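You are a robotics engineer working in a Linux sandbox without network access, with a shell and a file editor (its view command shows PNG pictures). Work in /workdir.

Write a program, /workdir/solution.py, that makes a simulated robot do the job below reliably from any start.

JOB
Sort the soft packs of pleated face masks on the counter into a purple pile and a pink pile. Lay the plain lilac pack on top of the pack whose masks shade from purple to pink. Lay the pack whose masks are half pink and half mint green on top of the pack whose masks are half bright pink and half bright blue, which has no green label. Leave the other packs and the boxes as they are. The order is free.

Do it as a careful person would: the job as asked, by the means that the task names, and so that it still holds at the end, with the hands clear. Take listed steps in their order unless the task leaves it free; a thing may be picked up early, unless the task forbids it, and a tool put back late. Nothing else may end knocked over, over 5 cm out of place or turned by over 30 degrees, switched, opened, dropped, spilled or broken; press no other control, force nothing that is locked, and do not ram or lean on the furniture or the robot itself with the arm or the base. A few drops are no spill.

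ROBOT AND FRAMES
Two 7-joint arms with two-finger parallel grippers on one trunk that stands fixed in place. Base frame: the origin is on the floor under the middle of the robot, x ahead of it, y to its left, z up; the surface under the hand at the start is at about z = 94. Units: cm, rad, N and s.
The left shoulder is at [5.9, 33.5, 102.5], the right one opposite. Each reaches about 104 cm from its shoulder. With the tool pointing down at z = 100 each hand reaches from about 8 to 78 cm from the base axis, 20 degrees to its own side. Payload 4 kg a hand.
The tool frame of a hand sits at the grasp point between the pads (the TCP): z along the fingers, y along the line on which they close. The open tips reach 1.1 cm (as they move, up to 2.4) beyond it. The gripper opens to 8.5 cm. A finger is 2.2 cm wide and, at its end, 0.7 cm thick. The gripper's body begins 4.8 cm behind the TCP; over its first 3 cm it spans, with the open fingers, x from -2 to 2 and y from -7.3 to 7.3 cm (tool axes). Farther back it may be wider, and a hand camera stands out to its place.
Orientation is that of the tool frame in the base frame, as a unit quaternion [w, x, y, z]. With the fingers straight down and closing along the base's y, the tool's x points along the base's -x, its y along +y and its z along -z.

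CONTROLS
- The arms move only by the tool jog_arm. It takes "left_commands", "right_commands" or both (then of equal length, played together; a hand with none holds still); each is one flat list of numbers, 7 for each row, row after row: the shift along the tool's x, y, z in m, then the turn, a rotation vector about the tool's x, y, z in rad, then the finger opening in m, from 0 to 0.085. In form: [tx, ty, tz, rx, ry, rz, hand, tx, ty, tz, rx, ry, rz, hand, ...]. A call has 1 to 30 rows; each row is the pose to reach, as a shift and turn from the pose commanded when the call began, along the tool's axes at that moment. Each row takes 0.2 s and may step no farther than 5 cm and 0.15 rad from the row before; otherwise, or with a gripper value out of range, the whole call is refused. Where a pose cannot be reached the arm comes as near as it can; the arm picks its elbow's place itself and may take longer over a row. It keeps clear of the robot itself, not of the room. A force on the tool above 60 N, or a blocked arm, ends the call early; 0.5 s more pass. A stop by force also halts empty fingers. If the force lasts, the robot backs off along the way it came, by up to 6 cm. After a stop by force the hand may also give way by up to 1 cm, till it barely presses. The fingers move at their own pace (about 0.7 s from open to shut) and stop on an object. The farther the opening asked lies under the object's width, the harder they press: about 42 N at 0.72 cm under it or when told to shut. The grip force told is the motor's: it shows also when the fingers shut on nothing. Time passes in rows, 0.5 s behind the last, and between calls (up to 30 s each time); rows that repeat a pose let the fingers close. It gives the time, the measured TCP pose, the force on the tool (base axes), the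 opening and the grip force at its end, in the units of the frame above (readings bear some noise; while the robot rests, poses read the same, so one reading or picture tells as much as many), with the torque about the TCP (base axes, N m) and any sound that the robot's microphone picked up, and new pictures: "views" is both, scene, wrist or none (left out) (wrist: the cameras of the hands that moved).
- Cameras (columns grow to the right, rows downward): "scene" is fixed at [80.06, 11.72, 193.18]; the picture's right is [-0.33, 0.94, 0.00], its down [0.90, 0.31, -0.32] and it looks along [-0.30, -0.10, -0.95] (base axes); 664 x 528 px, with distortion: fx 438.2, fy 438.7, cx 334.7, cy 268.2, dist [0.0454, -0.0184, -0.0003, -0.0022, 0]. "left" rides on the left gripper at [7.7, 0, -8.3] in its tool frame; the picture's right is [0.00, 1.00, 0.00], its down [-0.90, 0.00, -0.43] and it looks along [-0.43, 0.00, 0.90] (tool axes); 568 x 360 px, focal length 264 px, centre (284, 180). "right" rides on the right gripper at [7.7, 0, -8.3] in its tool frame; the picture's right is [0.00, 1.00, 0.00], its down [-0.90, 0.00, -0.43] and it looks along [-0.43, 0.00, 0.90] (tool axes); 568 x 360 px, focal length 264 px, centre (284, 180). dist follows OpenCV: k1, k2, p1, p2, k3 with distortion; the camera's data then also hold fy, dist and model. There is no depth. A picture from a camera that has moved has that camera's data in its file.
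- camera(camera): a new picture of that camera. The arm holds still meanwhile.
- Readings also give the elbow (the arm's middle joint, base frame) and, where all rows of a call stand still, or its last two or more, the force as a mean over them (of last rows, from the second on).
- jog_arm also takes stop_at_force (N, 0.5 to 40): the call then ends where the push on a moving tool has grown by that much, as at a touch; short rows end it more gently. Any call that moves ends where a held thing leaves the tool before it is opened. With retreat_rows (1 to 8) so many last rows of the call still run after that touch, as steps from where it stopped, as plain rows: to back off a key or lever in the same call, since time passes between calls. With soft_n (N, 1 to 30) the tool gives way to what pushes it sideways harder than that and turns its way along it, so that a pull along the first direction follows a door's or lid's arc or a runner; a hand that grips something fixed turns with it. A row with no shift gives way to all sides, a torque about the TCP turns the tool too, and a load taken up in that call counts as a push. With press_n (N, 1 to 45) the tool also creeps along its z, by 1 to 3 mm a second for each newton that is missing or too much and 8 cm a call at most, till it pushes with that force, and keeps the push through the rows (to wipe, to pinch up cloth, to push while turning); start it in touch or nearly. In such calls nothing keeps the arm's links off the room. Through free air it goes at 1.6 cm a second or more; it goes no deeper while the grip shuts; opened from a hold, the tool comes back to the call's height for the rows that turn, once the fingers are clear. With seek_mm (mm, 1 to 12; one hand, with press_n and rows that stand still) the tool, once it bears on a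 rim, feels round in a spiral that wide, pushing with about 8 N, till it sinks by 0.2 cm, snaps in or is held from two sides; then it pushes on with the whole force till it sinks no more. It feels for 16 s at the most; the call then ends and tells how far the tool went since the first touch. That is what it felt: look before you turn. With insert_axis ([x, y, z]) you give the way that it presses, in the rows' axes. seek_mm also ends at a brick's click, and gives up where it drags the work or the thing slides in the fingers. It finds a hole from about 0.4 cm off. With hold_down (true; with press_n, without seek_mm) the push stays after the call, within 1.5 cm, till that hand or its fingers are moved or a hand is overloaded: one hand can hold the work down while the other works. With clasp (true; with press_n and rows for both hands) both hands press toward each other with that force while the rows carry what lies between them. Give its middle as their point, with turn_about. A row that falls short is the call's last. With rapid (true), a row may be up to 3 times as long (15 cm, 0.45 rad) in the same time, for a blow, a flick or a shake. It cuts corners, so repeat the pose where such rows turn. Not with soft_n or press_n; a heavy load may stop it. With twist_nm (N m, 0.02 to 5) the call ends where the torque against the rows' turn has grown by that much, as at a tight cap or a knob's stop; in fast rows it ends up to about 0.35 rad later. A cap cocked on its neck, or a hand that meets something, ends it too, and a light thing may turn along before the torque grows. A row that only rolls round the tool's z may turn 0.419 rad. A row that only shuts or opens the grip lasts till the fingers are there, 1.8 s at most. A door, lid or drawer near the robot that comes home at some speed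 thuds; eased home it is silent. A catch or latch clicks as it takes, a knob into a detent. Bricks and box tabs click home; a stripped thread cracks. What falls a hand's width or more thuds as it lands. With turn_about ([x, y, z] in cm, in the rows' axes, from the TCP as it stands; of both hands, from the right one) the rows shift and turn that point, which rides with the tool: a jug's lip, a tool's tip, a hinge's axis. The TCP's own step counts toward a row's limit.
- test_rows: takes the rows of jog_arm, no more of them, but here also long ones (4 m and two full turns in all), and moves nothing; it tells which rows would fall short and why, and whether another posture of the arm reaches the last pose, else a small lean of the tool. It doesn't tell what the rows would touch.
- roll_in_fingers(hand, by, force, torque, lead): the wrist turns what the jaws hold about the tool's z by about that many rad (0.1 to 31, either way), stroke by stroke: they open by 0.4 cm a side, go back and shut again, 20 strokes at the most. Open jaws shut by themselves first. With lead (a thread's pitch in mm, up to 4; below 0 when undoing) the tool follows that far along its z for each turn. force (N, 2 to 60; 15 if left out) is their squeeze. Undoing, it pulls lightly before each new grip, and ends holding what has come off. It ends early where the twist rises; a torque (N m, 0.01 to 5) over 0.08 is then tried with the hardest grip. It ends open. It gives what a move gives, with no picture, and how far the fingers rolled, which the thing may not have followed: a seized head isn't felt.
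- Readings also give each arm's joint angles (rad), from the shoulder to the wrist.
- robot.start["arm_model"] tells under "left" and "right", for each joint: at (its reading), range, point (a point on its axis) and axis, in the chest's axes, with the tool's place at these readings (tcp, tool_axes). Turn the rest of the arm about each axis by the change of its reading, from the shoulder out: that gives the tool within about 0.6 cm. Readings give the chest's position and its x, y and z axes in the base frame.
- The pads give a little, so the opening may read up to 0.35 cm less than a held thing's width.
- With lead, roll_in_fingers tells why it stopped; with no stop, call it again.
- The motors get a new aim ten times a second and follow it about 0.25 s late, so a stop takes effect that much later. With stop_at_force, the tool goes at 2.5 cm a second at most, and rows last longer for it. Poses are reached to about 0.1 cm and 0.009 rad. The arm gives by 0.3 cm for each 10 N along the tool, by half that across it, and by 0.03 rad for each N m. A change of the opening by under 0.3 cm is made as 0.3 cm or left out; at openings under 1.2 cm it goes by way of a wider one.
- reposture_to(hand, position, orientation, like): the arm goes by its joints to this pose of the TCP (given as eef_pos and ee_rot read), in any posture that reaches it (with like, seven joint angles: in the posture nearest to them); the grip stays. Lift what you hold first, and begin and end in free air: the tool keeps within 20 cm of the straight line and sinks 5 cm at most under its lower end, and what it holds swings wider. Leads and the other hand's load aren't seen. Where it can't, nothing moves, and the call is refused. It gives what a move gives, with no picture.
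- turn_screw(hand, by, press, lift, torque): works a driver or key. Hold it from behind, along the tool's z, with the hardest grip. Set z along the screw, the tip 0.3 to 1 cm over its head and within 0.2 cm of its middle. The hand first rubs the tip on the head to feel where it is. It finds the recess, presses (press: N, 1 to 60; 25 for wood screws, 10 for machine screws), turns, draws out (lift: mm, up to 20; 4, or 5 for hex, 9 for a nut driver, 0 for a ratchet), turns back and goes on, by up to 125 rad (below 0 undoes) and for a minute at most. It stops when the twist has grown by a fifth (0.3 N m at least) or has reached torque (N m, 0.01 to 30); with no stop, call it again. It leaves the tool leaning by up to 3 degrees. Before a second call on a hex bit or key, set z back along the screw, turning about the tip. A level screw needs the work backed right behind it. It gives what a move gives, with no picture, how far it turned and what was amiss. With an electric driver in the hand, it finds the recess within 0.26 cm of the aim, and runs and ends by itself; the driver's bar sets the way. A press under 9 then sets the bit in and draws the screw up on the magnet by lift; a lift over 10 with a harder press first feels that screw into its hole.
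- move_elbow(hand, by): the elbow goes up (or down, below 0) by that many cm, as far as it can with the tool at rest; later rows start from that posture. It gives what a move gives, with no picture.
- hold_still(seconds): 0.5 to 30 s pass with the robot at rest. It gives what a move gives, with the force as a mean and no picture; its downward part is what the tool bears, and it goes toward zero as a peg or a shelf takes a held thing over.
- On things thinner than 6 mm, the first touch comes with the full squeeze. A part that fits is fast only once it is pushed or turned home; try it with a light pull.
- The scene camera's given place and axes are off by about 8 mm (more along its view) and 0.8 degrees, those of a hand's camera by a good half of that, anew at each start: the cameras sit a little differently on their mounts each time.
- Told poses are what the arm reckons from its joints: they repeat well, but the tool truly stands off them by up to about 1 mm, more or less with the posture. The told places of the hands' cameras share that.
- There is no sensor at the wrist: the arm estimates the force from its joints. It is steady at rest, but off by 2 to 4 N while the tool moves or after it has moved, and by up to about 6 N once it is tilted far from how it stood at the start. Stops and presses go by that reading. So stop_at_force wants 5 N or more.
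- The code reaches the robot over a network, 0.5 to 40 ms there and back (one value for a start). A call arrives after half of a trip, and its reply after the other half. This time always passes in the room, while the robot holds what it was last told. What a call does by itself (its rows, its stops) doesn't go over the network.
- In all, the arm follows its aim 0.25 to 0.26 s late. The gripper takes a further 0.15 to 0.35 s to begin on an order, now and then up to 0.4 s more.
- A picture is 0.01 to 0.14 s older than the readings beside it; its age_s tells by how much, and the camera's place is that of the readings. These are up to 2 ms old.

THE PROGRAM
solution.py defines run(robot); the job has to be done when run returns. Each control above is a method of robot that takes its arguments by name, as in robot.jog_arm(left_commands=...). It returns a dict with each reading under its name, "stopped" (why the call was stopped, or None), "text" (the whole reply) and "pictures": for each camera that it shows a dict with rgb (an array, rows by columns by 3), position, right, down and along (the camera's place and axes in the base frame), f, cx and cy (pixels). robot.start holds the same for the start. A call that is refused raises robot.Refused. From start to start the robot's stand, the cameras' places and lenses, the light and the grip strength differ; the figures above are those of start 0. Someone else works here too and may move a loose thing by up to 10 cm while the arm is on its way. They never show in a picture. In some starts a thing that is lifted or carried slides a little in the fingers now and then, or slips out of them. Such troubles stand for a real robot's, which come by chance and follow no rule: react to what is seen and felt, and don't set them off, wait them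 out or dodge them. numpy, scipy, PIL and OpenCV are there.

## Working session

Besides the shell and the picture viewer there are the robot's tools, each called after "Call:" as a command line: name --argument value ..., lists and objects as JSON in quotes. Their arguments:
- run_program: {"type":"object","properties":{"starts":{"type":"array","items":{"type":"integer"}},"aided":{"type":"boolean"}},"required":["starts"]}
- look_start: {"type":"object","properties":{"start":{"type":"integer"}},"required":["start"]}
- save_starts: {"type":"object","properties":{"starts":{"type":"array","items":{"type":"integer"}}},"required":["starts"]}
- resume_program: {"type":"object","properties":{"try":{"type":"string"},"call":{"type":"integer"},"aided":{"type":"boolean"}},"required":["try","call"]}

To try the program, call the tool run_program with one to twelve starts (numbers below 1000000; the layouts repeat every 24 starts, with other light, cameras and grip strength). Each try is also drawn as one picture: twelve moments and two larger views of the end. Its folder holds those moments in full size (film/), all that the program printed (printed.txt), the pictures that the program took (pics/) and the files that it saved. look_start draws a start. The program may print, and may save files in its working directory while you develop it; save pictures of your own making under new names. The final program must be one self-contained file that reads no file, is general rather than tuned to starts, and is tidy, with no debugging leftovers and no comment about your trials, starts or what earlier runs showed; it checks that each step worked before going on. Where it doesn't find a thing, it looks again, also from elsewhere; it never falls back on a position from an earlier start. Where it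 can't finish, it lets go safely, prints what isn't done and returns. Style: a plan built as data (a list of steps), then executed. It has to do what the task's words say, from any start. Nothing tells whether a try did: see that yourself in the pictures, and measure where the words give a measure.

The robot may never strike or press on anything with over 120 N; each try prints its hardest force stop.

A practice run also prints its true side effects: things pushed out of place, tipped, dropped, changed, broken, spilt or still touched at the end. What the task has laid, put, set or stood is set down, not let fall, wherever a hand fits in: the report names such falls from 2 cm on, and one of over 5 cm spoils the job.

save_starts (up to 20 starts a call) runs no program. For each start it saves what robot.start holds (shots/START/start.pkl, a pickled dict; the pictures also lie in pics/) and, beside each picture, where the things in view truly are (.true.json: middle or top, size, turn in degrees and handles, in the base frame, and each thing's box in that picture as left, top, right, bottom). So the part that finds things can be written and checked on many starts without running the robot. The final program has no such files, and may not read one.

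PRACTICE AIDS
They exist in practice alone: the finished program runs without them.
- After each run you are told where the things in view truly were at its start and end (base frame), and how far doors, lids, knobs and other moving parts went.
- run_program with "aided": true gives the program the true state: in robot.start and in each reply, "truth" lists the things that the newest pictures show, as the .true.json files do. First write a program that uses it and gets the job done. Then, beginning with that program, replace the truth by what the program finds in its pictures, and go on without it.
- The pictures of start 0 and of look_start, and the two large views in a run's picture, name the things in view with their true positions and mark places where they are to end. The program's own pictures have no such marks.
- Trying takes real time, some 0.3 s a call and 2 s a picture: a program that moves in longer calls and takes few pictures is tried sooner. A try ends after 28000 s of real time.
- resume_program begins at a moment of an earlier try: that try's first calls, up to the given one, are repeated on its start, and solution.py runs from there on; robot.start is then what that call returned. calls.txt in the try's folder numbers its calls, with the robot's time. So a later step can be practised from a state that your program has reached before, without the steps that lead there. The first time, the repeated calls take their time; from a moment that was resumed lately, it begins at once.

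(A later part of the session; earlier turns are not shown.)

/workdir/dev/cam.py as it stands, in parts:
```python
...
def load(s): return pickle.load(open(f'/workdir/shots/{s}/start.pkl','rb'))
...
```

```bash
cd /workdir && ls -la . dev runs && cat dev/p1_head.py dev/p2_arm.py
```

```text
.:
total 36
drwxr-xr-x  7 agent agent 4096 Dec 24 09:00 .
drwxr-xr-x 22 root  root  4096 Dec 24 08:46 ..
drwxr-xr-x  2 agent agent 4096 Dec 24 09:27 dev
drwxr-xr-x  2 agent agent 4096 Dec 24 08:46 pics
drwxr-xr-x 11 agent agent 4096 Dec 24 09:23 runs
drwxr-xr-x 42 agent agent 4096 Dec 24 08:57 shots
-rw-r--r--  1 agent agent 4475 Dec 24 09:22 solution.py
drwxr-xr-x  3 agent agent 4096 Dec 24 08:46 start0

dev:
total 13104
drwxr-xr-x 2 agent agent    4096 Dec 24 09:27 .
drwxr-xr-x 7 agent agent    4096 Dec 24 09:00 ..
-rw-r--r-- 1 agent agent    2099 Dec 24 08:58 cam.py
-rw-r--r-- 1 agent agent    1185 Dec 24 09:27 dbg.py
-rw-r--r-- 1 agent agent    1033 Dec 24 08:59 e1.py
-rw-r--r-- 1 agent agent    1167 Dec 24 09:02 e2.py
-rw-r--r-- 1 agent agent     756 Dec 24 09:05 e3.py
-rw-r--r-- 1 agent agent    1728 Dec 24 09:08 e4.py
-rw-r--r-- 1 agent agent    2246 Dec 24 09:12 e5.py
-rw-r--r-- 1 agent agent    1868 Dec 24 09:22 e6.py
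-rw-r--r-- 1 agent agent    2533 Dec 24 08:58 kin.py
-rw-r--r-- 1 agent agent    2607 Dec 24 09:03 lib.py
-rw-r--r-- 1 agent agent     972 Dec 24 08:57 ls.py
-rw-r--r-- 1 agent agent 3209360 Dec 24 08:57 m0.png
-rw-r--r-- 1 agent agent 3154602 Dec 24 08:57 m1.png
-rw-r--r-- 1 agent agent 3161199 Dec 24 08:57 m2.png
-rw-r--r-- 1 agent agent 3249659 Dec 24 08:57 m3.png
-rw-r--r-- 1 agent agent     742 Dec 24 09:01 mont.py
-rw-r--r-- 1 agent agent     708 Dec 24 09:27 p1_head.py
-rw-r--r-- 1 agent agent   10484 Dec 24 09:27 p2_arm.py
-rw-r--r-- 1 agent agent    1988 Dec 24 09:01 scan.py
-rw-r--r-- 1 agent agent     954 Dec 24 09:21 simik.py
-rw-r--r-- 1 agent agent    1593 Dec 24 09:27 t1.py
-rw-r--r-- 1 agent agent    1172 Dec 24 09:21 tex.py
-rw-r--r-- 1 agent agent  539389 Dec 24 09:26 v.png
-rw-r--r-- 1 agent agent     297 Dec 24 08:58 v.py

runs:
total 44
drwxr-xr-x 11 agent agent 4096 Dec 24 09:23 .
drwxr-xr-x  7 agent agent 4096 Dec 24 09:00 ..
drwxr-xr-x  4 agent agent 4096 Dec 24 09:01 003_start0
drwxr-xr-x  4 agent agent 4096 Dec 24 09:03 004_start0
drwxr-xr-x  4 agent agent 4096 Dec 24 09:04 005_start0
drwxr-xr-x  4 agent agent 4096 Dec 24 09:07 006_start0
drwxr-xr-x  4 agent agent 4096 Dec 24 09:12 007_start0
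drwxr-xr-x  4 agent agent 4096 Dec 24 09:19 008_start0
drwxr-xr-x  4 agent agent 4096 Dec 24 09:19 008_start1
drwxr-xr-x  4 agent agent 4096 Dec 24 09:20 008_start2
drwxr-xr-x  4 agent agent 4096 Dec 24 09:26 009_start0
"""Sorts soft packs of face masks into a purple pile and a pink pile.

A pack is found by its colours, pinched at one end, lifted till it hangs and draped
over the pack below, far end first. Lengths are in cm, in the base frame.
"""
from collections import namedtuple

import cv2
import numpy as np
from scipy.spatial.transform import Rotation

UP = np.array([0.0, 0.0, 1.0])
COUNTER_Z = 94.0


class Trouble(Exception):
    """A step did not work."""


def heading(yaw):
    """The level unit vector at yaw degrees from the base's x."""
    return np.array([np.cos(np.radians(yaw)), np.sin(np.radians(yaw)), 0.0])


def wrap(degrees, period=360.0):
    return (degrees + period / 2) % period - period / 2


# ---------------------------------------------------------------------------- arms

SIDE = {"left": 1, "right": -1}
MAST = np.array([-3.4, 0.0])    # the robot's own mast, between the shoulders
WIDE_OPEN = 8.5
HALF_ROLL = np.diag([-1.0, -1.0, 1.0])
MAX_ROWS = 30

Pose = namedtuple("Pose", "point axes opening")


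def tool_axes(yaw, pitch):
    """Fingers point along yaw and pitch degrees downward, one above the other."""
    cos, sin = np.cos(np.radians(pitch)), np.sin(np.radians(pitch))
    along = cos * heading(yaw) - sin * UP
    closing = sin * heading(yaw) + cos * UP
    return np.column_stack([np.cross(closing, along), closing, along])


def tip_reach(opening):
    """How far the fingertips stand out beyond the TCP."""
    return 2.4 - 1.3 * (opening / WIDE_OPEN) ** 2


def tips_at(point, yaw, pitch, opening=0.0):
    """The pose that puts the middle between the fingertips at a point."""
    axes = tool_axes(yaw, pitch)
    return Pose(point - tip_reach(opening) * axes[:, 2], axes, opening)


def rolled(path):
    """The same path with the two fingers swapped."""
    return [pose._replace(axes=pose.axes @ HALF_ROLL) for pose in path]


def between(first, last, step, turn):
    """Evenly spaced poses after the first, up to the last."""
    spin = Rotation.from_matrix(first.axes.T @ last.axes).as_rotvec()
    shift, grip = last.point - first.point, last.opening - first.opening
    count = int(np.ceil(max(np.linalg.norm(shift) / step, np.linalg.norm(spin) / turn, 1)))
    return [Pose(first.point + part * shift,
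                 first.axes @ Rotation.from_rotvec(part * spin).as_matrix(),
                 first.opening + part * grip)
            for part in np.arange(1, count + 1) / count]


class Kinematics:
    """One arm's joints; every method works on many postures at once."""

    TURN_WEIGHT = 30.0

    def __init__(self, model, chest, chest_axes):
        self.rest = np.array(model["at"])
        self.low, self.high = np.array(model["range"]).T
        self.points = np.array(model["point"]) @ chest_axes + chest
        axes = np.array(model["axis"]) @ chest_axes
        self.axes = axes / np.linalg.norm(axes, axis=1, keepdims=True)
        self.tcp = np.array(model["tcp"]) @ chest_axes + chest
        self.tool = (np.array(model["tool_axes"]) @ chest_axes).T

    def forward(self, angles):
        """The TCP, the tool's axes, and a point on and the way of each joint's axis."""
        turn = np.tile(np.eye(3), (len(angles), 1, 1))
        shift = np.zeros((len(angles), 3))
        points, axes = [], []
        for point, axis, change in zip(self.points, self.axes, (angles - self.rest).T):
            points.append(turn @ point + shift)
            axes.append(turn @ axis)
            turn = turn @ Rotation.from_rotvec(change[:, None] * axis).as_matrix()
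            shift = points[-1] - turn @ point
        return turn @ self.tcp + shift, turn @ self.tool, np.stack(points, 1), np.stack(axes, 1)

    def solve(self, angles, point, tool, rounds):
        """Goes toward a pose by the least change of the joints; also gives what is missing."""
        for done in range(rounds + 1):
            tcp, now, points, axes = self.forward(angles)
            spin = Rotation.from_matrix(tool @ now.transpose(0, 2, 1)).as_rotvec()
            error = np.hstack([point - tcp, self.TURN_WEIGHT * spin])
            if done == rounds:
                return angles, np.linalg.norm(error, axis=1)
            slopes = np.dstack([np.cross(axes, tcp[:, None] - points), self.TURN_WEIGHT * axes])
            damped = slopes.transpose(0, 2, 1) @ slopes + 4 * np.eye(6)
            change = (slopes @ np.linalg.solve(damped, error[..., None]))[..., 0]
            change /= np.maximum(1, np.abs(change).max(1, keepdims=True) / 0.5)
            angles = np.clip(angles + change, self.low, self.high)

    def spine(self, angles):
        """Points along the middle of the arm, from the shoulder to the TCP."""
        tcp, _, points, _ = self.forward(angles)
        knots = [points[:, 1], points[:, 3], points[:, 5], tcp]
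        return np.stack([a + part * (b - a) for a, b in zip(knots, knots[1:])
                         for part in np.linspace(0, 1, 5)], 1)

    def room(self, angles, other_spine):
        """The least margin, in cm, to joint ends, the mast, the counter and the other arm."""
        spine = self.spine(angles)
        joints = np.minimum(angles - self.low, self.high - angles)
        joints[:, 3] *= 2.5
        apart = np.linalg.norm(spine[:, :, None] - other_spine, axis=3)
        return np.minimum.reduce([
            12 * joints.min(1),
            np.linalg.norm(spine[..., :2] - MAST, axis=2).min(1) - 9,
            np.linalg.norm(spine[:, 4, :2] - MAST, axis=1) - 16,
            spine[:, 4:10, 2].min(1) - (COUNTER_Z + 14),
            apart.min((1, 2)) - 17])


class Arm:
    """Moves one arm along poses in the base frame."""

    SEEDS = 40
    AMPLE_ROOM = 4.0

    def __init__(self, rig, name):
        self.rig, self.name = rig, name
        start = rig.readings
        self.joints = Kinematics(start["arm_model"][name], np.array(start["chest position"]),
                                 np.array(start["chest axes"]))
        self.opening = min(self.reading("opening"), WIDE_OPEN)

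    def reading(self, what):
        return self.rig.readings[f"{self.name}_{what}"]

    @property
    def other(self):
        return next(arm for arm in self.rig.arms if arm is not self)

    @property
    def angles(self):
        return np.array([self.reading("joint angles")])

    @property
    def pose(self):
        w, x, y, z = self.reading("ee_rot")
        axes = Rotation.from_quat([x, y, z, w]).as_matrix()
        return Pose(np.array(self.reading("eef_pos")), axes, self.opening)

    def _room_along(self, angles, points, tools):
        """The least room of each posture on its way through its own row of poses."""
        other = self.other.joints.spine(self.other.angles)[0]
        least = self.joints.room(angles, other)
        for leg in range(1, points.shape[1]):
            shift = points[:, leg] - points[:, leg - 1]
            spin = Rotation.from_matrix(
                tools[:, leg - 1].transpose(0, 2, 1) @ tools[:, leg]).as_rotvec()
            count = int(max(np.abs(shift).max() / 4, np.abs(spin).max() / 0.2)) + 1
            for part in np.arange(1, count + 1) / count:
                tool = tools[:, leg - 1] @ Rotation.from_rotvec(part * spin).as_matrix()
                angles, miss = self.joints.solve(angles, points[:, leg - 1] + part * shift, tool, 2)
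                least = np.minimum(least, np.where(miss < 0.5, self.joints.room(angles, other), -1))
        return least

    def can_follow(self, path):
        """Whether the path can be run from the present posture."""
        path = [self.pose] + path
        points = np.array([[pose.point for pose in path]])
        tools = np.array([[pose.axes for pose in path]])
        return self._room_along(self.angles, points, tools)[0] > 0.3

    def choose(self, paths, costs):
        """The merit and number of the best of equally long paths, and the posture to begin it in."""
        which = np.repeat(np.arange(len(paths)), self.SEEDS * max(1, 8 // len(paths)))
        points = np.array([[pose.point for pose in path] for path in paths])[which]
        tools = np.array([[pose.axes for pose in path] for path in paths])[which]
        seeds = 0.8 * self.rig.random.uniform(self.joints.low, self.joints.high, (len(which), 7))
        seeds[::2] = (seeds[::2] + 3 * self.angles) / 4
        angles, miss = self.joints.solve(seeds, points[:, 0], tools[:, 0], 25)
        found = np.flatnonzero(miss < 0.2)
        if not len(found):
            return None
        room = self._room_along(angles[found], points[found], tools[found])
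        travel = np.abs(angles[found] - self.angles).max(1)
        merit = np.minimum(room, self.AMPLE_ROOM) - np.array(costs)[which[found]] - 0.3 * travel
        merit[room < 0.5] = -np.inf
        best = merit.argmax()
        if room[best] < 0.5:
            return None
        return merit[best], which[found[best]], angles[found[best]]

    def reposture(self, pose, angles):
        """Goes by the joints to a pose in free air."""
        x, y, z, w = Rotation.from_matrix(pose.axes).as_quat().tolist()
        self.rig.call("reposture_to", hand=self.name, position=pose.point.tolist(),
                      orientation=[w, x, y, z], like=angles.tolist())
        self._check_arrival(pose)

    def follow(self, path, step=3.0, turn=0.12, **options):
        """Runs straight from pose to pose, by at most step cm and turn rad a row."""
        poses = [self.pose]
        for pose in path:
            poses += between(poses[-1], pose, step, turn)
        for first in range(1, len(poses), MAX_ROWS):
            piece = poses[first:first + MAX_ROWS]
            self.jog(piece, **options)
            self._check_arrival(piece[-1])

    def jog(self, poses, **options):
        """Sends one row for each pose; gives why the call was stopped, if it was."""
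        base, rows = self.pose, []
        for pose in poses:
            rows += (base.axes.T @ (pose.point - base.point) / 100).tolist()
            rows += Rotation.from_matrix(base.axes.T @ pose.axes).as_rotvec().tolist()
            rows.append(float(np.clip(pose.opening / 100, 0, 0.085)))
        self.rig.call("jog_arm", **{f"{self.name}_commands": rows}, **options)
        self.opening = poses[-1].opening
        return self.rig.readings["stopped"]

    def _check_arrival(self, pose):
        if self.rig.readings["stopped"]:
            raise Trouble(f"the {self.name} arm stopped: {self.rig.readings['stopped']}")
        if np.linalg.norm(self.pose.point - pose.point) > 1.2:
            raise Trouble(f"the {self.name} arm fell short of its aim")


class Rig:
    """The robot with its latest readings."""

    def __init__(self, robot):
        self.robot = robot
        self.readings = dict(robot.start)
        self.random = np.random.default_rng(0)
        self.arms = [Arm(self, name) for name in SIDE]

    def call(self, control, **arguments):
        try:
            self.readings.update(getattr(self.robot, control)(**arguments))
        except self.robot.Refused as refusal:
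            raise Trouble(f"{control} was refused: {refusal}") from refusal

    def picture(self, camera):
        self.call("camera", camera=camera)
        return self.readings["pictures"][camera]
```

```bash
cd /workdir && cat dev/dbg.py dev/cam.py dev/t1.py dev/tex.py dev/mont.py; cat dev/lib.py dev/e5.py
```

```text
np.set_printoptions(precision=1,suppress=True,linewidth=170)
import pickle,time
LOG=[]
_call=Rig.call
def _dbg_call(self,control,**a):
    _call(self,control,**a);L=self.readings
    LOG.append({k:v for k,v in L.items() if k not in('pictures','arm_model')}|{'control':control,'pic':L['pictures'][a['camera']] if control=='camera' else None,'cam':a.get('camera')})
    with open('log.pkl','ab') as f:pickle.dump(LOG[-1],f)
    if control=='camera':return
    h=a.get('hand') or ('left' if 'left_commands' in a else 'right')
    extra=[l for l in L['text'].split('\n') if not l.startswith(('time','left_','right_','chest')) and 'joints allow' not in l]
    with open('trace.txt','a') as f:print(len(LOG),control[:4],L['time'],h,np.array(L[h+'_eef_pos']),'op',L[h+'_opening'],'F',L[h+'_wrist_force'],'q',np.array(L[h+'_joint angles']),*extra,L['stopped'] or '',file=f)
    if extra or L['stopped']:print('!!',len(LOG),L['time'],extra,L['stopped'])
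Rig.call=_dbg_call
def T(rig,n):
    return ([t for t in rig.readings.get('truth',[]) if t['name'].startswith(n)] or [{}])[0]
def show(rig,n,tag=''):
    print(tag,rig.readings['time'],*[v for k,v in T(rig,n).items() if k not in('box',)])
import numpy as np,pickle,cv2
def load(s): return pickle.load(open(f'/workdir/shots/{s}/start.pkl','rb'))
def K(p): return np.array([[p['f'],0,p['cx']],[0,p.get('fy',p['f']),p['cy']],[0,0,1.]])
def ray(p,uv):
    n=cv2.undistortPoints(np.array(uv,float).reshape(-1,1,2),K(p),np.array(p.get('dist',[0]*5),float)).reshape(-1,2)
    d=np.c_[n,np.ones(len(n))]@np.array([p['right'],p['down'],p['along']])
    return d/np.linalg.norm(d,axis=1)[:,None]
def proj(p,P):
    c=(np.asarray(P,float).reshape(-1,3)-p['position'])@np.array([p['right'],p['down'],p['along']]).T
    x,y=c[:,0]/c[:,2],c[:,1]/c[:,2];k1,k2,p1,p2,k3=p.get('dist',[0]*5);r=x*x+y*y
    g=1+k1*r+k2*r*r+k3*r**3
    return np.c_[(x*g+2*p1*x*y+p2*(r+2*x*x))*p['f']+p['cx'],(y*g+p1*(r+2*y*y)+2*p2*x*y)*p.get('fy',p['f'])+p['cy']]
def tri(obs):
    A=0;b=0
    for p,uv in obs:
        d=ray(p,uv)[0];M=np.eye(3)-np.outer(d,d);A=A+M;b=b+M@np.array(p['position'])
    return np.linalg.solve(A,b)
def atz(p,uv,z):
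    d=ray(p,uv);return p['position']+d*((z-p['position'][2])/d[:,2])[:,None]
def ortho(p,z,x0=-10,x1=110,y0=-65,y1=65,k=6):
    X,Y=np.meshgrid(np.arange(x1,x0,-1/k),np.arange(y1,y0,-1/k),indexing='ij')
    uv=proj(p,np.c_[X.ravel(),Y.ravel(),np.full(X.size,z)]).reshape(X.shape+(2,)).astype(np.float32)
    return cv2.remap(p['rgb'],uv,None,cv2.INTER_CUBIC)
if __name__=='__main__':
    P={s:load(s)['pictures']['scene'] for s in range(12)}
    b=tri([(P[0],(386,131)),(P[1],(902-664,160)),(P[4],(909-664,602-528)),(P[9],(523,711-528)),(P[11],(1662-1328,1000-528))]);print(b)
    for z in (80,100,120,140,160): print(z,proj(P[0],[b[0],b[1],z]),proj(P[9],[b[0],b[1],z]))
    im=ortho(P[0],94).copy()
    for x in range(-10,111,10):cv2.line(im,(0,(110-x)*6),(780,(110-x)*6),(255,255,0),1);cv2.putText(im,str(x),(0,(110-x)*6),0,.4,(255,0,0))
    for y in range(-60,61,10):cv2.line(im,((65-y)*6,0),((65-y)*6,720),(255,255,0),1);cv2.putText(im,str(y),((65-y)*6,10),0,.4,(255,0,0))
    b=cv2.resize(load(23)['pictures']['scene']['rgb'],(905,720),interpolation=cv2.INTER_CUBIC)
    cv2.imwrite('dev/v.png',np.hstack([im,b])[...,::-1])
import sys,time;sys.path.insert(0,'dev')
exec(open('dev/p1_head.py').read()+open('dev/p2_arm.py').read())
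from cam import load
np.set_printoptions(precision=2,suppress=True,linewidth=170)
OFF=[(0,0),(-5,-5),(5,-5),(0,-5)]
class R: pass
def lower_at(p,yaw,pitch,o,D):
    A=tool_axes(yaw,pitch);return Pose(p+o/2*A[:,1]+(D-tip_reach(o))*A[:,2],A,o)
for s in range(4):
    r=R();r.start=load(s);rig=Rig(r);o=np.r_[OFF[s%4],0]
    for a in rig.arms:
        sg=SIDE[a.name];P=[Pose(np.array([44,40*sg,128.]),tool_axes(-20*sg,55),8.5)]
        if sg<0:P=rolled(P)
        m=a.choose([P],[0]);print(s,a.name,'lookout',round(m[0],2),m[2],'from',a.angles[0]);rig.readings[a.name+'_joint angles']=m[2]
    for a,E,t,ax in((rig.arms[0],[27.5,22,101.2],[71.6,-4.8,97.3],-67),(rig.arms[1],[27.7,-6,100.8],[78.2,21.3,96.6],11)):
        E=E+o;t=t+o;paths=[];costs=[];lab=[];t0=time.time()
        for pitch in(35,40,45,50,55):
            for sk in(-20,-10,0,10,20):
                u=heading(0);w=heading(ax)
                p=[lower_at(E-4*u+17*UP,sk,pitch,6.5,3.6),lower_at(E-4*u,sk,pitch,6.5,3.6),lower_at(E,sk,pitch,6.5,3.6),lower_at(E+u+2.5*UP,sk,pitch,0,3.6),tips_at(E+8*u+13*UP,sk,pitch),tips_at(E+20*u+24*UP,sk,20),tips_at(t+2*w+22*UP,ax+sk,20),tips_at(t-8.5*w+UP,ax+sk,35),tips_at(t-15*w+UP,ax+sk,35),tips_at(t-15*w+20*UP,ax+sk,35)]
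                for ro in(0,1):paths.append(rolled(p) if ro else p);costs.append((pitch-35)*.1+abs(sk)*.06);lab.append((pitch,sk,ro))
        m=a.choose(paths,costs);print('   ',a.name,round(m[0],2),lab[m[1]],'cost',costs[m[1]],m[2],round(time.time()-t0,1),'s')
import sys;sys.path.insert(0,'dev')
from cam import *
OFF=[(0,0),(-5,-5),(5,-5),(0,-5)]
PK={'lilac':([40,22,101.8],0),'pg':([40.1,-6,100.6],0),'pp':([71.6,-4.8,97.0],113),'pb':([78.2,21.3,96.8],191),'gl':([74.4,32.8,95.7],185),'white':([85.8,6.5,95.8],103)}
def patch(p,c,a,k=5):
    u=np.array([np.cos(np.radians(a)),np.sin(np.radians(a)),0]);v=np.cross([0,0,1],u)
    A,B=np.meshgrid(np.arange(14,-14,-1/k),np.arange(8,-8,-1/k),indexing='ij')
    uv=proj(p,c+A[...,None]*u+B[...,None]*v).reshape(A.shape+(2,)).astype(np.float32)
    return cv2.remap(p['rgb'],uv,None,cv2.INTER_LINEAR)
if __name__=='__main__':
    rows=[]
    S=list(range(16,40))
    P={s:load(s)['pictures'] for s in S}
    for n,(c,a) in PK.items():
        rows.append(np.hstack([patch(P[s]['scene'],np.array(c)+np.r_[OFF[s%4],0],a) for s in S]))
    for n,cam in(('lilac','left'),('pg','right')):
        c,a=PK[n];rows.append(np.hstack([patch(P[s][cam],np.array(c)+np.r_[OFF[s%4],0],a) for s in S]))
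    cv2.imwrite('dev/v.png',np.vstack(rows)[...,::-1])
    print([round(P[s]['scene']['f']) for s in S],[round(P[s]['left']['f']) for s in S],P[16]['scene']['rgb'].shape,P[17]['left']['rgb'].shape)
import cv2,numpy as np,sys
def mont(fs,cols=3,scale=1.0,out='/workdir/dev/v.png'):
    ims=[cv2.imread(f) if isinstance(f,str) else f for f in fs]
    for f,i in zip(fs,ims):
        if isinstance(f,str):cv2.putText(i,f.split('/')[-1][:-4],(3,14),0,.5,(0,255,255),1)
    H=max(i.shape[0] for i in ims);W=max(i.shape[1] for i in ims)
    ims=[cv2.copyMakeBorder(i,0,H-i.shape[0],0,W-i.shape[1],0) for i in ims]
    while len(ims)%cols:ims.append(np.zeros_like(ims[0]))
    m=np.vstack([np.hstack(ims[i:i+cols]) for i in range(0,len(ims),cols)])
    cv2.imwrite(out,cv2.resize(m,None,fx=scale,fy=scale,interpolation=cv2.INTER_AREA if scale<1 else cv2.INTER_CUBIC))
if __name__=='__main__':mont(sys.argv[3:],int(sys.argv[1]),float(sys.argv[2]))
import numpy as np, pickle
from scipy.spatial.transform import Rotation as Rot, Slerp
np.set_printoptions(precision=2,suppress=True,linewidth=170)
def side(yaw,pitch,up):
    yaw,pitch=np.radians([yaw,pitch])
    z=np.array([np.cos(yaw)*np.cos(pitch),np.sin(yaw)*np.cos(pitch),-np.sin(pitch)])
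    y=up*np.array([np.cos(yaw)*np.sin(pitch),np.sin(yaw)*np.sin(pitch),np.cos(pitch)])
    return np.c_[np.cross(y,z),y,z]
DOWN=np.diag([-1.,1,-1])
class B:
    def __init__(s,robot):
        s.r=robot;s.last=robot.start;s.op={h:min(8.5,robot.start[h+'_opening']) for h in('left','right')}
    def pose(s,h):
        w,x,y,z=s.last[h+'_ee_rot'];return np.array(s.last[h+'_eef_pos']),Rot.from_quat([x,y,z,w]).as_matrix()
    def rep(s,h,tag=''):
        L=s.last
        print(tag,'t',L['time'],h,L[h+'_eef_pos'],'F',L[h+'_wrist_force'],'op',L[h+'_opening'],'g',L[h+'_grasp_force'],'q',L[h+'_joint angles'],'el',L[h+'_elbow'],'STOP' if L['stopped'] else '',L['stopped'] or '')
        for l in L['text'].split('\n'):
            if not l.startswith(('time','left_','right_','chest')) and 'joints allow' not in l:print('     |',l[:300])
    def truth(s,names=('lilac','pink and green')):
        for t in s.last.get('truth',[]):
            if any(n in t['name'] for n in names):print('     T',*[v for k,v in t.items() if k!='box'])
    def rows(s,h,wps,step=4,turn=.13):
        p0,R0=s.pose(h);p,R=p0,R0;o=s.op[h];rows=[]
        for P,Q,O in wps:
            P=np.array(P,float);O=o if O is None else O
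            rv=Rot.from_matrix(R.T@Q).as_rotvec()
            n=max(1,int(np.ceil(max(np.linalg.norm(P-p)/step,np.linalg.norm(rv)/turn))))
            for i in range(1,n+1):
                f=i/n
                rows.append(list(R0.T@(p+f*(P-p)-p0)/100)+list(Rot.from_matrix(R0.T@R@Rot.from_rotvec(rv*f).as_matrix()).as_rotvec())+[O/100])
            p,R,o=P,Q,O
        return rows,o
    def go(s,h,wps,tag='',step=4,turn=.13,**k):
        rows,o=s.rows(h,wps,step,turn);s.op[h]=o
        s.last=s.r.jog_arm(**{h+'_commands':[float(v) for r in rows for v in r]},**k);s.rep(h,tag);s.truth()
    def repo(s,h,p,R,like=None,tag=''):
        x,y,z,w=Rot.from_matrix(R).as_quat()
        try:
            k={} if like is None else {'like':[float(v) for v in like]}
            s.last=s.r.reposture_to(hand=h,position=[float(v) for v in p],orientation=[float(w),float(x),float(y),float(z)],**k);s.rep(h,'repo '+tag);return True
        except s.r.Refused as e:
            print('refused',tag,e);return False
    def pic(s,c):
        r=s.r.camera(camera=c);s.last={**s.last,**r};s.truth();return r['pictures'][c]
def T(b,n): 
    return [t for t in b.last['truth'] if t['name'].startswith(n)][0]
def hv(a): return np.array([np.cos(np.radians(a)),np.sin(np.radians(a)),0])
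Z=np.array([0,0,1.])
def job(b,h,src,dst,ax,ryaw,up,slope):
    def rep(h_,tag=''):
        L=b.last;p,R=b.pose(h);u=R[:,2]*[1,1,0];u/=np.linalg.norm(u)+1e-9;M=np.array([u,np.cross(Z,u),Z]);s=T(b,src)
        extra=[l for l in L['text'].split('\n') if not l.startswith(('time','left_','right_','chest')) and 'joints allow' not in l]
        print(tag.ljust(7),L['time'],p,'op',L[h+'_opening'],'g',L[h+'_grasp_force'],'rel',M@(np.array(s['centre'])-p),'lilacz',T(b,'lilac')['centre'][2],'q',np.round(L[h+'_joint angles'],1),extra or '')
    b.rep=rep
    s=T(b,src);c=np.array(s['centre']);pitch=42 if h=='right' else 45
    zs=101.0 if src=='lilac' else 100.2
    R=side(ryaw,pitch,up);u=hv(ryaw)
    p=np.array([c[0]-12.5+3.8,c[1],zs])-2.4*R[:,2]
    b.repo(h,p-5*u+12*Z,R)
    c2=np.array(T(b,src)['centre'])
    if np.linalg.norm(c2-c)>.3:print('MOVED',c,c2)
    p=np.array([c2[0]-12.5+3.8,c2[1],zs])-2.4*R[:,2]
    b.go(h,[(p-5*u,R,6.0)],tag='pre')
    b.go(h,[(p,R,6.0)],step=1,tag='in')
    b.go(h,[(p,R,0)],tag='closed')
    for d,pt in(([0,0,3],pitch),([1,0,7],pitch),([4,0,11],pitch-5),([8,0,15],pitch-10),([12,0,19],pitch-18),([17,0,22],15)):
        b.go(h,[(p+d,side(ryaw,pt,up),0)],step=1.5,tag='lift')
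    t=np.array(T(b,dst)['centre']);u=hv(ax);R1=side(ax+ryaw,15,up);R2=side(ax+ryaw,35,up)
    F=t+12.5*u+Z*(12.5*slope+.6)
    b.go(h,[(F-13*u+21*Z,R1,0)],step=2.5,turn=.07,tag='over')
    b.go(h,[(F-13*u+17*Z,R1,0)],step=1,tag='touch')
    end=t-8.2*u+Z*(-8.2*slope+.55+1.5)-2.4*R2[:,2]
    b.go(h,[(F-16*u+13*Z,R1,0),(F-19.5*u+9*Z,side(ax+ryaw,25,up),0)],step=1,tag='half')
    b.go(h,[(end+.7*u+3*Z,R2,0),(end,R2,0)],step=1,tag='down')
    b.go(h,[(end+.7*R2[:,1],R2,2.5)]*4,step=1,tag='open')
    b.go(h,[(end+.7*R2[:,1]-5*u,R2,2.5),(end-7*u+12*Z,R2,2.5)],step=1,tag='out')
    print(T(b,src),T(b,dst))
def run(robot):
    b=B(robot);b.truth=lambda:0
    job(b,'left','lilac','purple',-67,12,1,.0)
    b.go('left',[([48,42,122],side(-20,55,1),None)])
    job(b,'right','pink and green','pink and blue',11,5,1,.12)
    b.go('right',[([48,-35,122],side(0,55,1),None)])
```

View /workdir/start0/pics/000_scene.png

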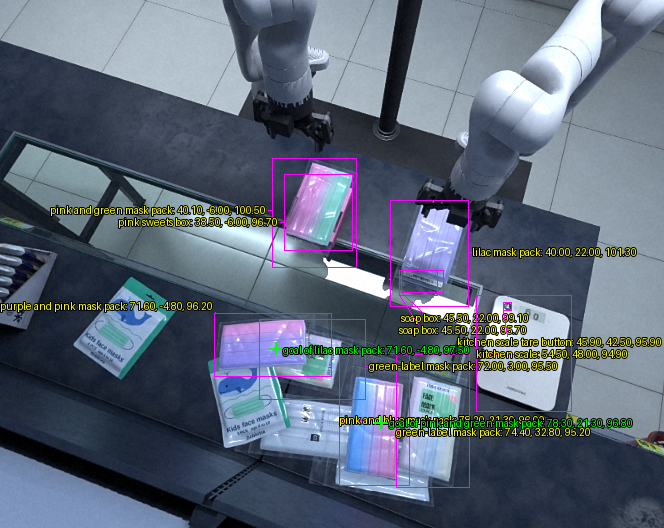

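```bash
cd /workdir && ls runs/*/pics | head -80; python3 dev/tex.py; python3 -c "
import pickle
s=pickle.load(open('shots/0/start.pkl','rb'))
print(s.keys()); print({k:(v if k!='rgb' else v.shape) for k,v in s['pictures']['scene'].items()}); print({k:(v if k!='rgb' else v.shape) for k,v in s['pictures']['left'].items()})
"; ls shots/0 shots/0/pics; cat shots/0/pics/*scene*.true.json | head -c 2500
```

```text
runs/003_start0/pics:
000_left.json
000_left.png
000_right.json
000_right.png
000_scene.json
000_scene.png
006_right.json
006_right.png
006_scene.json
006_scene.png
010_left.json
010_left.png
010_scene.json
010_scene.png
011_left.json
011_left.png
011_scene.json
011_scene.png
012_right.json
012_right.png
012_scene.json
012_scene.png
013_left.json
013_left.png
015_left.json
015_left.png
017_left.json
017_left.png

runs/004_start0/pics:
000_left.json
000_left.png
000_right.json
000_right.png
000_scene.json
000_scene.png
004_left.json
004_left.png

runs/005_start0/pics:
000_left.json
000_left.png
000_right.json
000_right.png
000_scene.json
000_scene.png
004_left.json
004_left.png
008_left.json
008_left.png

runs/006_start0/pics:
000_left.json
000_left.png
000_right.json
000_right.png
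000_scene.json
000_scene.png
005_right.json
005_right.png
007_left.json
007_left.png
008_right.json
008_right.png
009_left.json
009_left.png
010_right.json
010_right.png
011_left.json
011_left.png
013_left.json
013_left.png
014_right.json
014_right.png
014_scene.json
014_scene.png
015_left.json
015_left.png
016_right.json
[451, 505, 452, 446, 469, 445, 515, 675, 589, 491, 462, 454, 453, 451, 452, 497, 442, 440, 566, 443, 706, 496, 441, 450] [264, 264, 264, 264, 264, 264, 264, 264, 264, 264, 264, 264, 264, 264, 264, 264, 264, 264, 264, 264, 264, 264, 264, 264] (528, 664, 3) (360, 568, 3)
dict_keys(['stopped', 'text', 'time', 'left_eef_pos', 'left_ee_rot', 'left_wrist_force', 'left_torque', 'left_opening', 'left_grasp_force', 'left_joint angles', 'left_elbow', 'right_eef_pos', 'right_ee_rot', 'right_wrist_force', 'right_torque', 'right_opening', 'right_grasp_force', 'right_joint angles', 'right_elbow', 'chest position', 'chest axes', 'pictures', 'arm_model'])
{'position': array([ 80.06,  11.72, 193.18]), 'right': array([-0.3295,  0.9442,  0.    ]), 'down': array([ 0.896 ,  0.3127, -0.3152]), 'along': array([-0.2976, -0.1039, -0.949 ]), 'f': 438.2, 'cx': 334.7, 'cy': 268.2, 'fy': 438.7, 'dist': array([ 0.0454, -0.0184, -0.0003, -0.0022,  0.    ]), 'model': 'radial', 'age_s': 0.034, 'rgb': (528, 664, 3)}
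{'position': array([ 32.76,  21.95, 125.88]), 'right': array([ 1.1e-03,  1.0e+00, -3.0e-04]), 'down': array([ 0.9032, -0.001 ,  0.4295]), 'along': array([ 4.295e-01, -7.000e-04, -9.032e-01]), 'f': 263.6, 'cx': 284.0, 'cy': 180.0, 'age_s': 0.043, 'rgb': (360, 568, 3)}
shots/0:
pics
start.pkl

shots/0/pics:
000_left.json
000_left.png
000_left.true.json
000_right.json
000_right.png
000_right.true.json
000_scene.json
000_scene.png
000_scene.true.json
{"time_s": 0.0, "things": [{"name": "lilac mask pack", "centre": [40.0, 22.0, 101.3], "size": [12.5, 25.0, 1.1], "yaw": -90.0, "tilt": 0, "foot_top_z": [100.8, 101.9], "box": [390, 200, 468, 306]}, {"name": "purple and pink mask pack", "centre": [71.6, -4.8, 96.2], "size": [12.5, 25.0, 1.9], "yaw": 23.0, "tilt": 10, "foot_top_z": [94.0, 98.4], "box": [214, 313, 331, 376]}, {"name": "pink and green mask pack", "centre": [40.1, -6.0, 100.5], "size": [12.5, 24.8, 1.9], "yaw": -90.0, "tilt": 0, "foot_top_z": [99.5, 101.4], "box": [272, 158, 356, 267]}, {"name": "pink and blue mask pack", "centre": [78.2, 21.3, 96.0], "size": [12.5, 25.0, 1.1], "yaw": 101.0, "tilt": 7, "foot_top_z": [93.8, 98.1], "box": [339, 353, 409, 485]}, {"name": "soap box", "centre": [38.5, 22.0, 99.1], "size": [9.2, 6.2, 3.4], "yaw": -90.0, "tilt": 0, "foot_top_z": [97.4, 100.8]}, {"name": "soap box", "centre": [45.5, 22.0, 99.1], "size": [9.2, 6.2, 3.4], "yaw": -90.0, "tilt": 0, "foot_top_z": [97.4, 100.8], "box": [401, 270, 443, 292]}, {"name": "soap box", "centre": [38.5, 22.0, 95.7], "size": [9.2, 6.2, 3.4], "yaw": -90.0, "tilt": 0, "foot_top_z": [94.0, 97.4]}, {"name": "soap box", "centre": [45.5, 22.0, 95.7], "size": [9.2, 6.2, 3.4], "yaw": -90.0, "tilt": 0, "foot_top_z": [94.0, 97.4], "box": [399, 270, 437, 295]}, {"name": "pink sweets box", "centre": [38.5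, -6.0, 96.7], "size": [14.6, 12.0, 5.5], "yaw": 0.0, "tilt": 0, "foot_top_z": [94.0, 99.5], "box": [284, 174, 352, 250]}, {"name": "berry chew bar", "centre": [38.0, -6.0, 95.2], "size": [2.2, 9.0, 1.6], "yaw": -1.0, "tilt": 0, "foot_top_z": [94.4, 96.0]}, {"name": "berry chew bar", "centre": [40.5, -6.0, 95.2], "size": [2.2, 9.0, 1.6], "yaw": 0.0, "tilt": 0, "foot_top_z": [94.4, 96.0]}, {"name": "berry chew bar", "centre": [43.0, -6.0, 95.2], "size": [2.2, 9.0, 1.6], "yaw": 1.0, "tilt": 0, "foot_top_z": [94.4, 96.0]}, {"name": "kitchen scale tare button", "centre": [45.9, 42.5, 95.9], "handles": [[45.9, 42.5, 96.1]], "moves": "slides", "axis": [0.0, 0.0, -1.0], "now": -0.0, "shut_open": [0.0, 0.2], "box": [503, 302, 511, 310]}, {"name": "kitchen scale", "centre": [54.5, 48.0, 94.9], "size": [17.0, 22.0, 1.8], "yaw": -90.0, "tilt": 0, "foot_top_z": [94.0, 95.8], "box": [476, 295, 571, 411]}, {"name": "green-label mask pack", "centre": [74.4, 32.8, 95.2], "size": [12.5, 25.0, 1.1], "yaw": 95.0, "tilt": 4, "foot_top_z": [93.8, 96.6], "box": [396, 354, 469, 487]}, {"name": "green-label mask pack", "centre": [72.0, 3.0, 95.5], "siz
```

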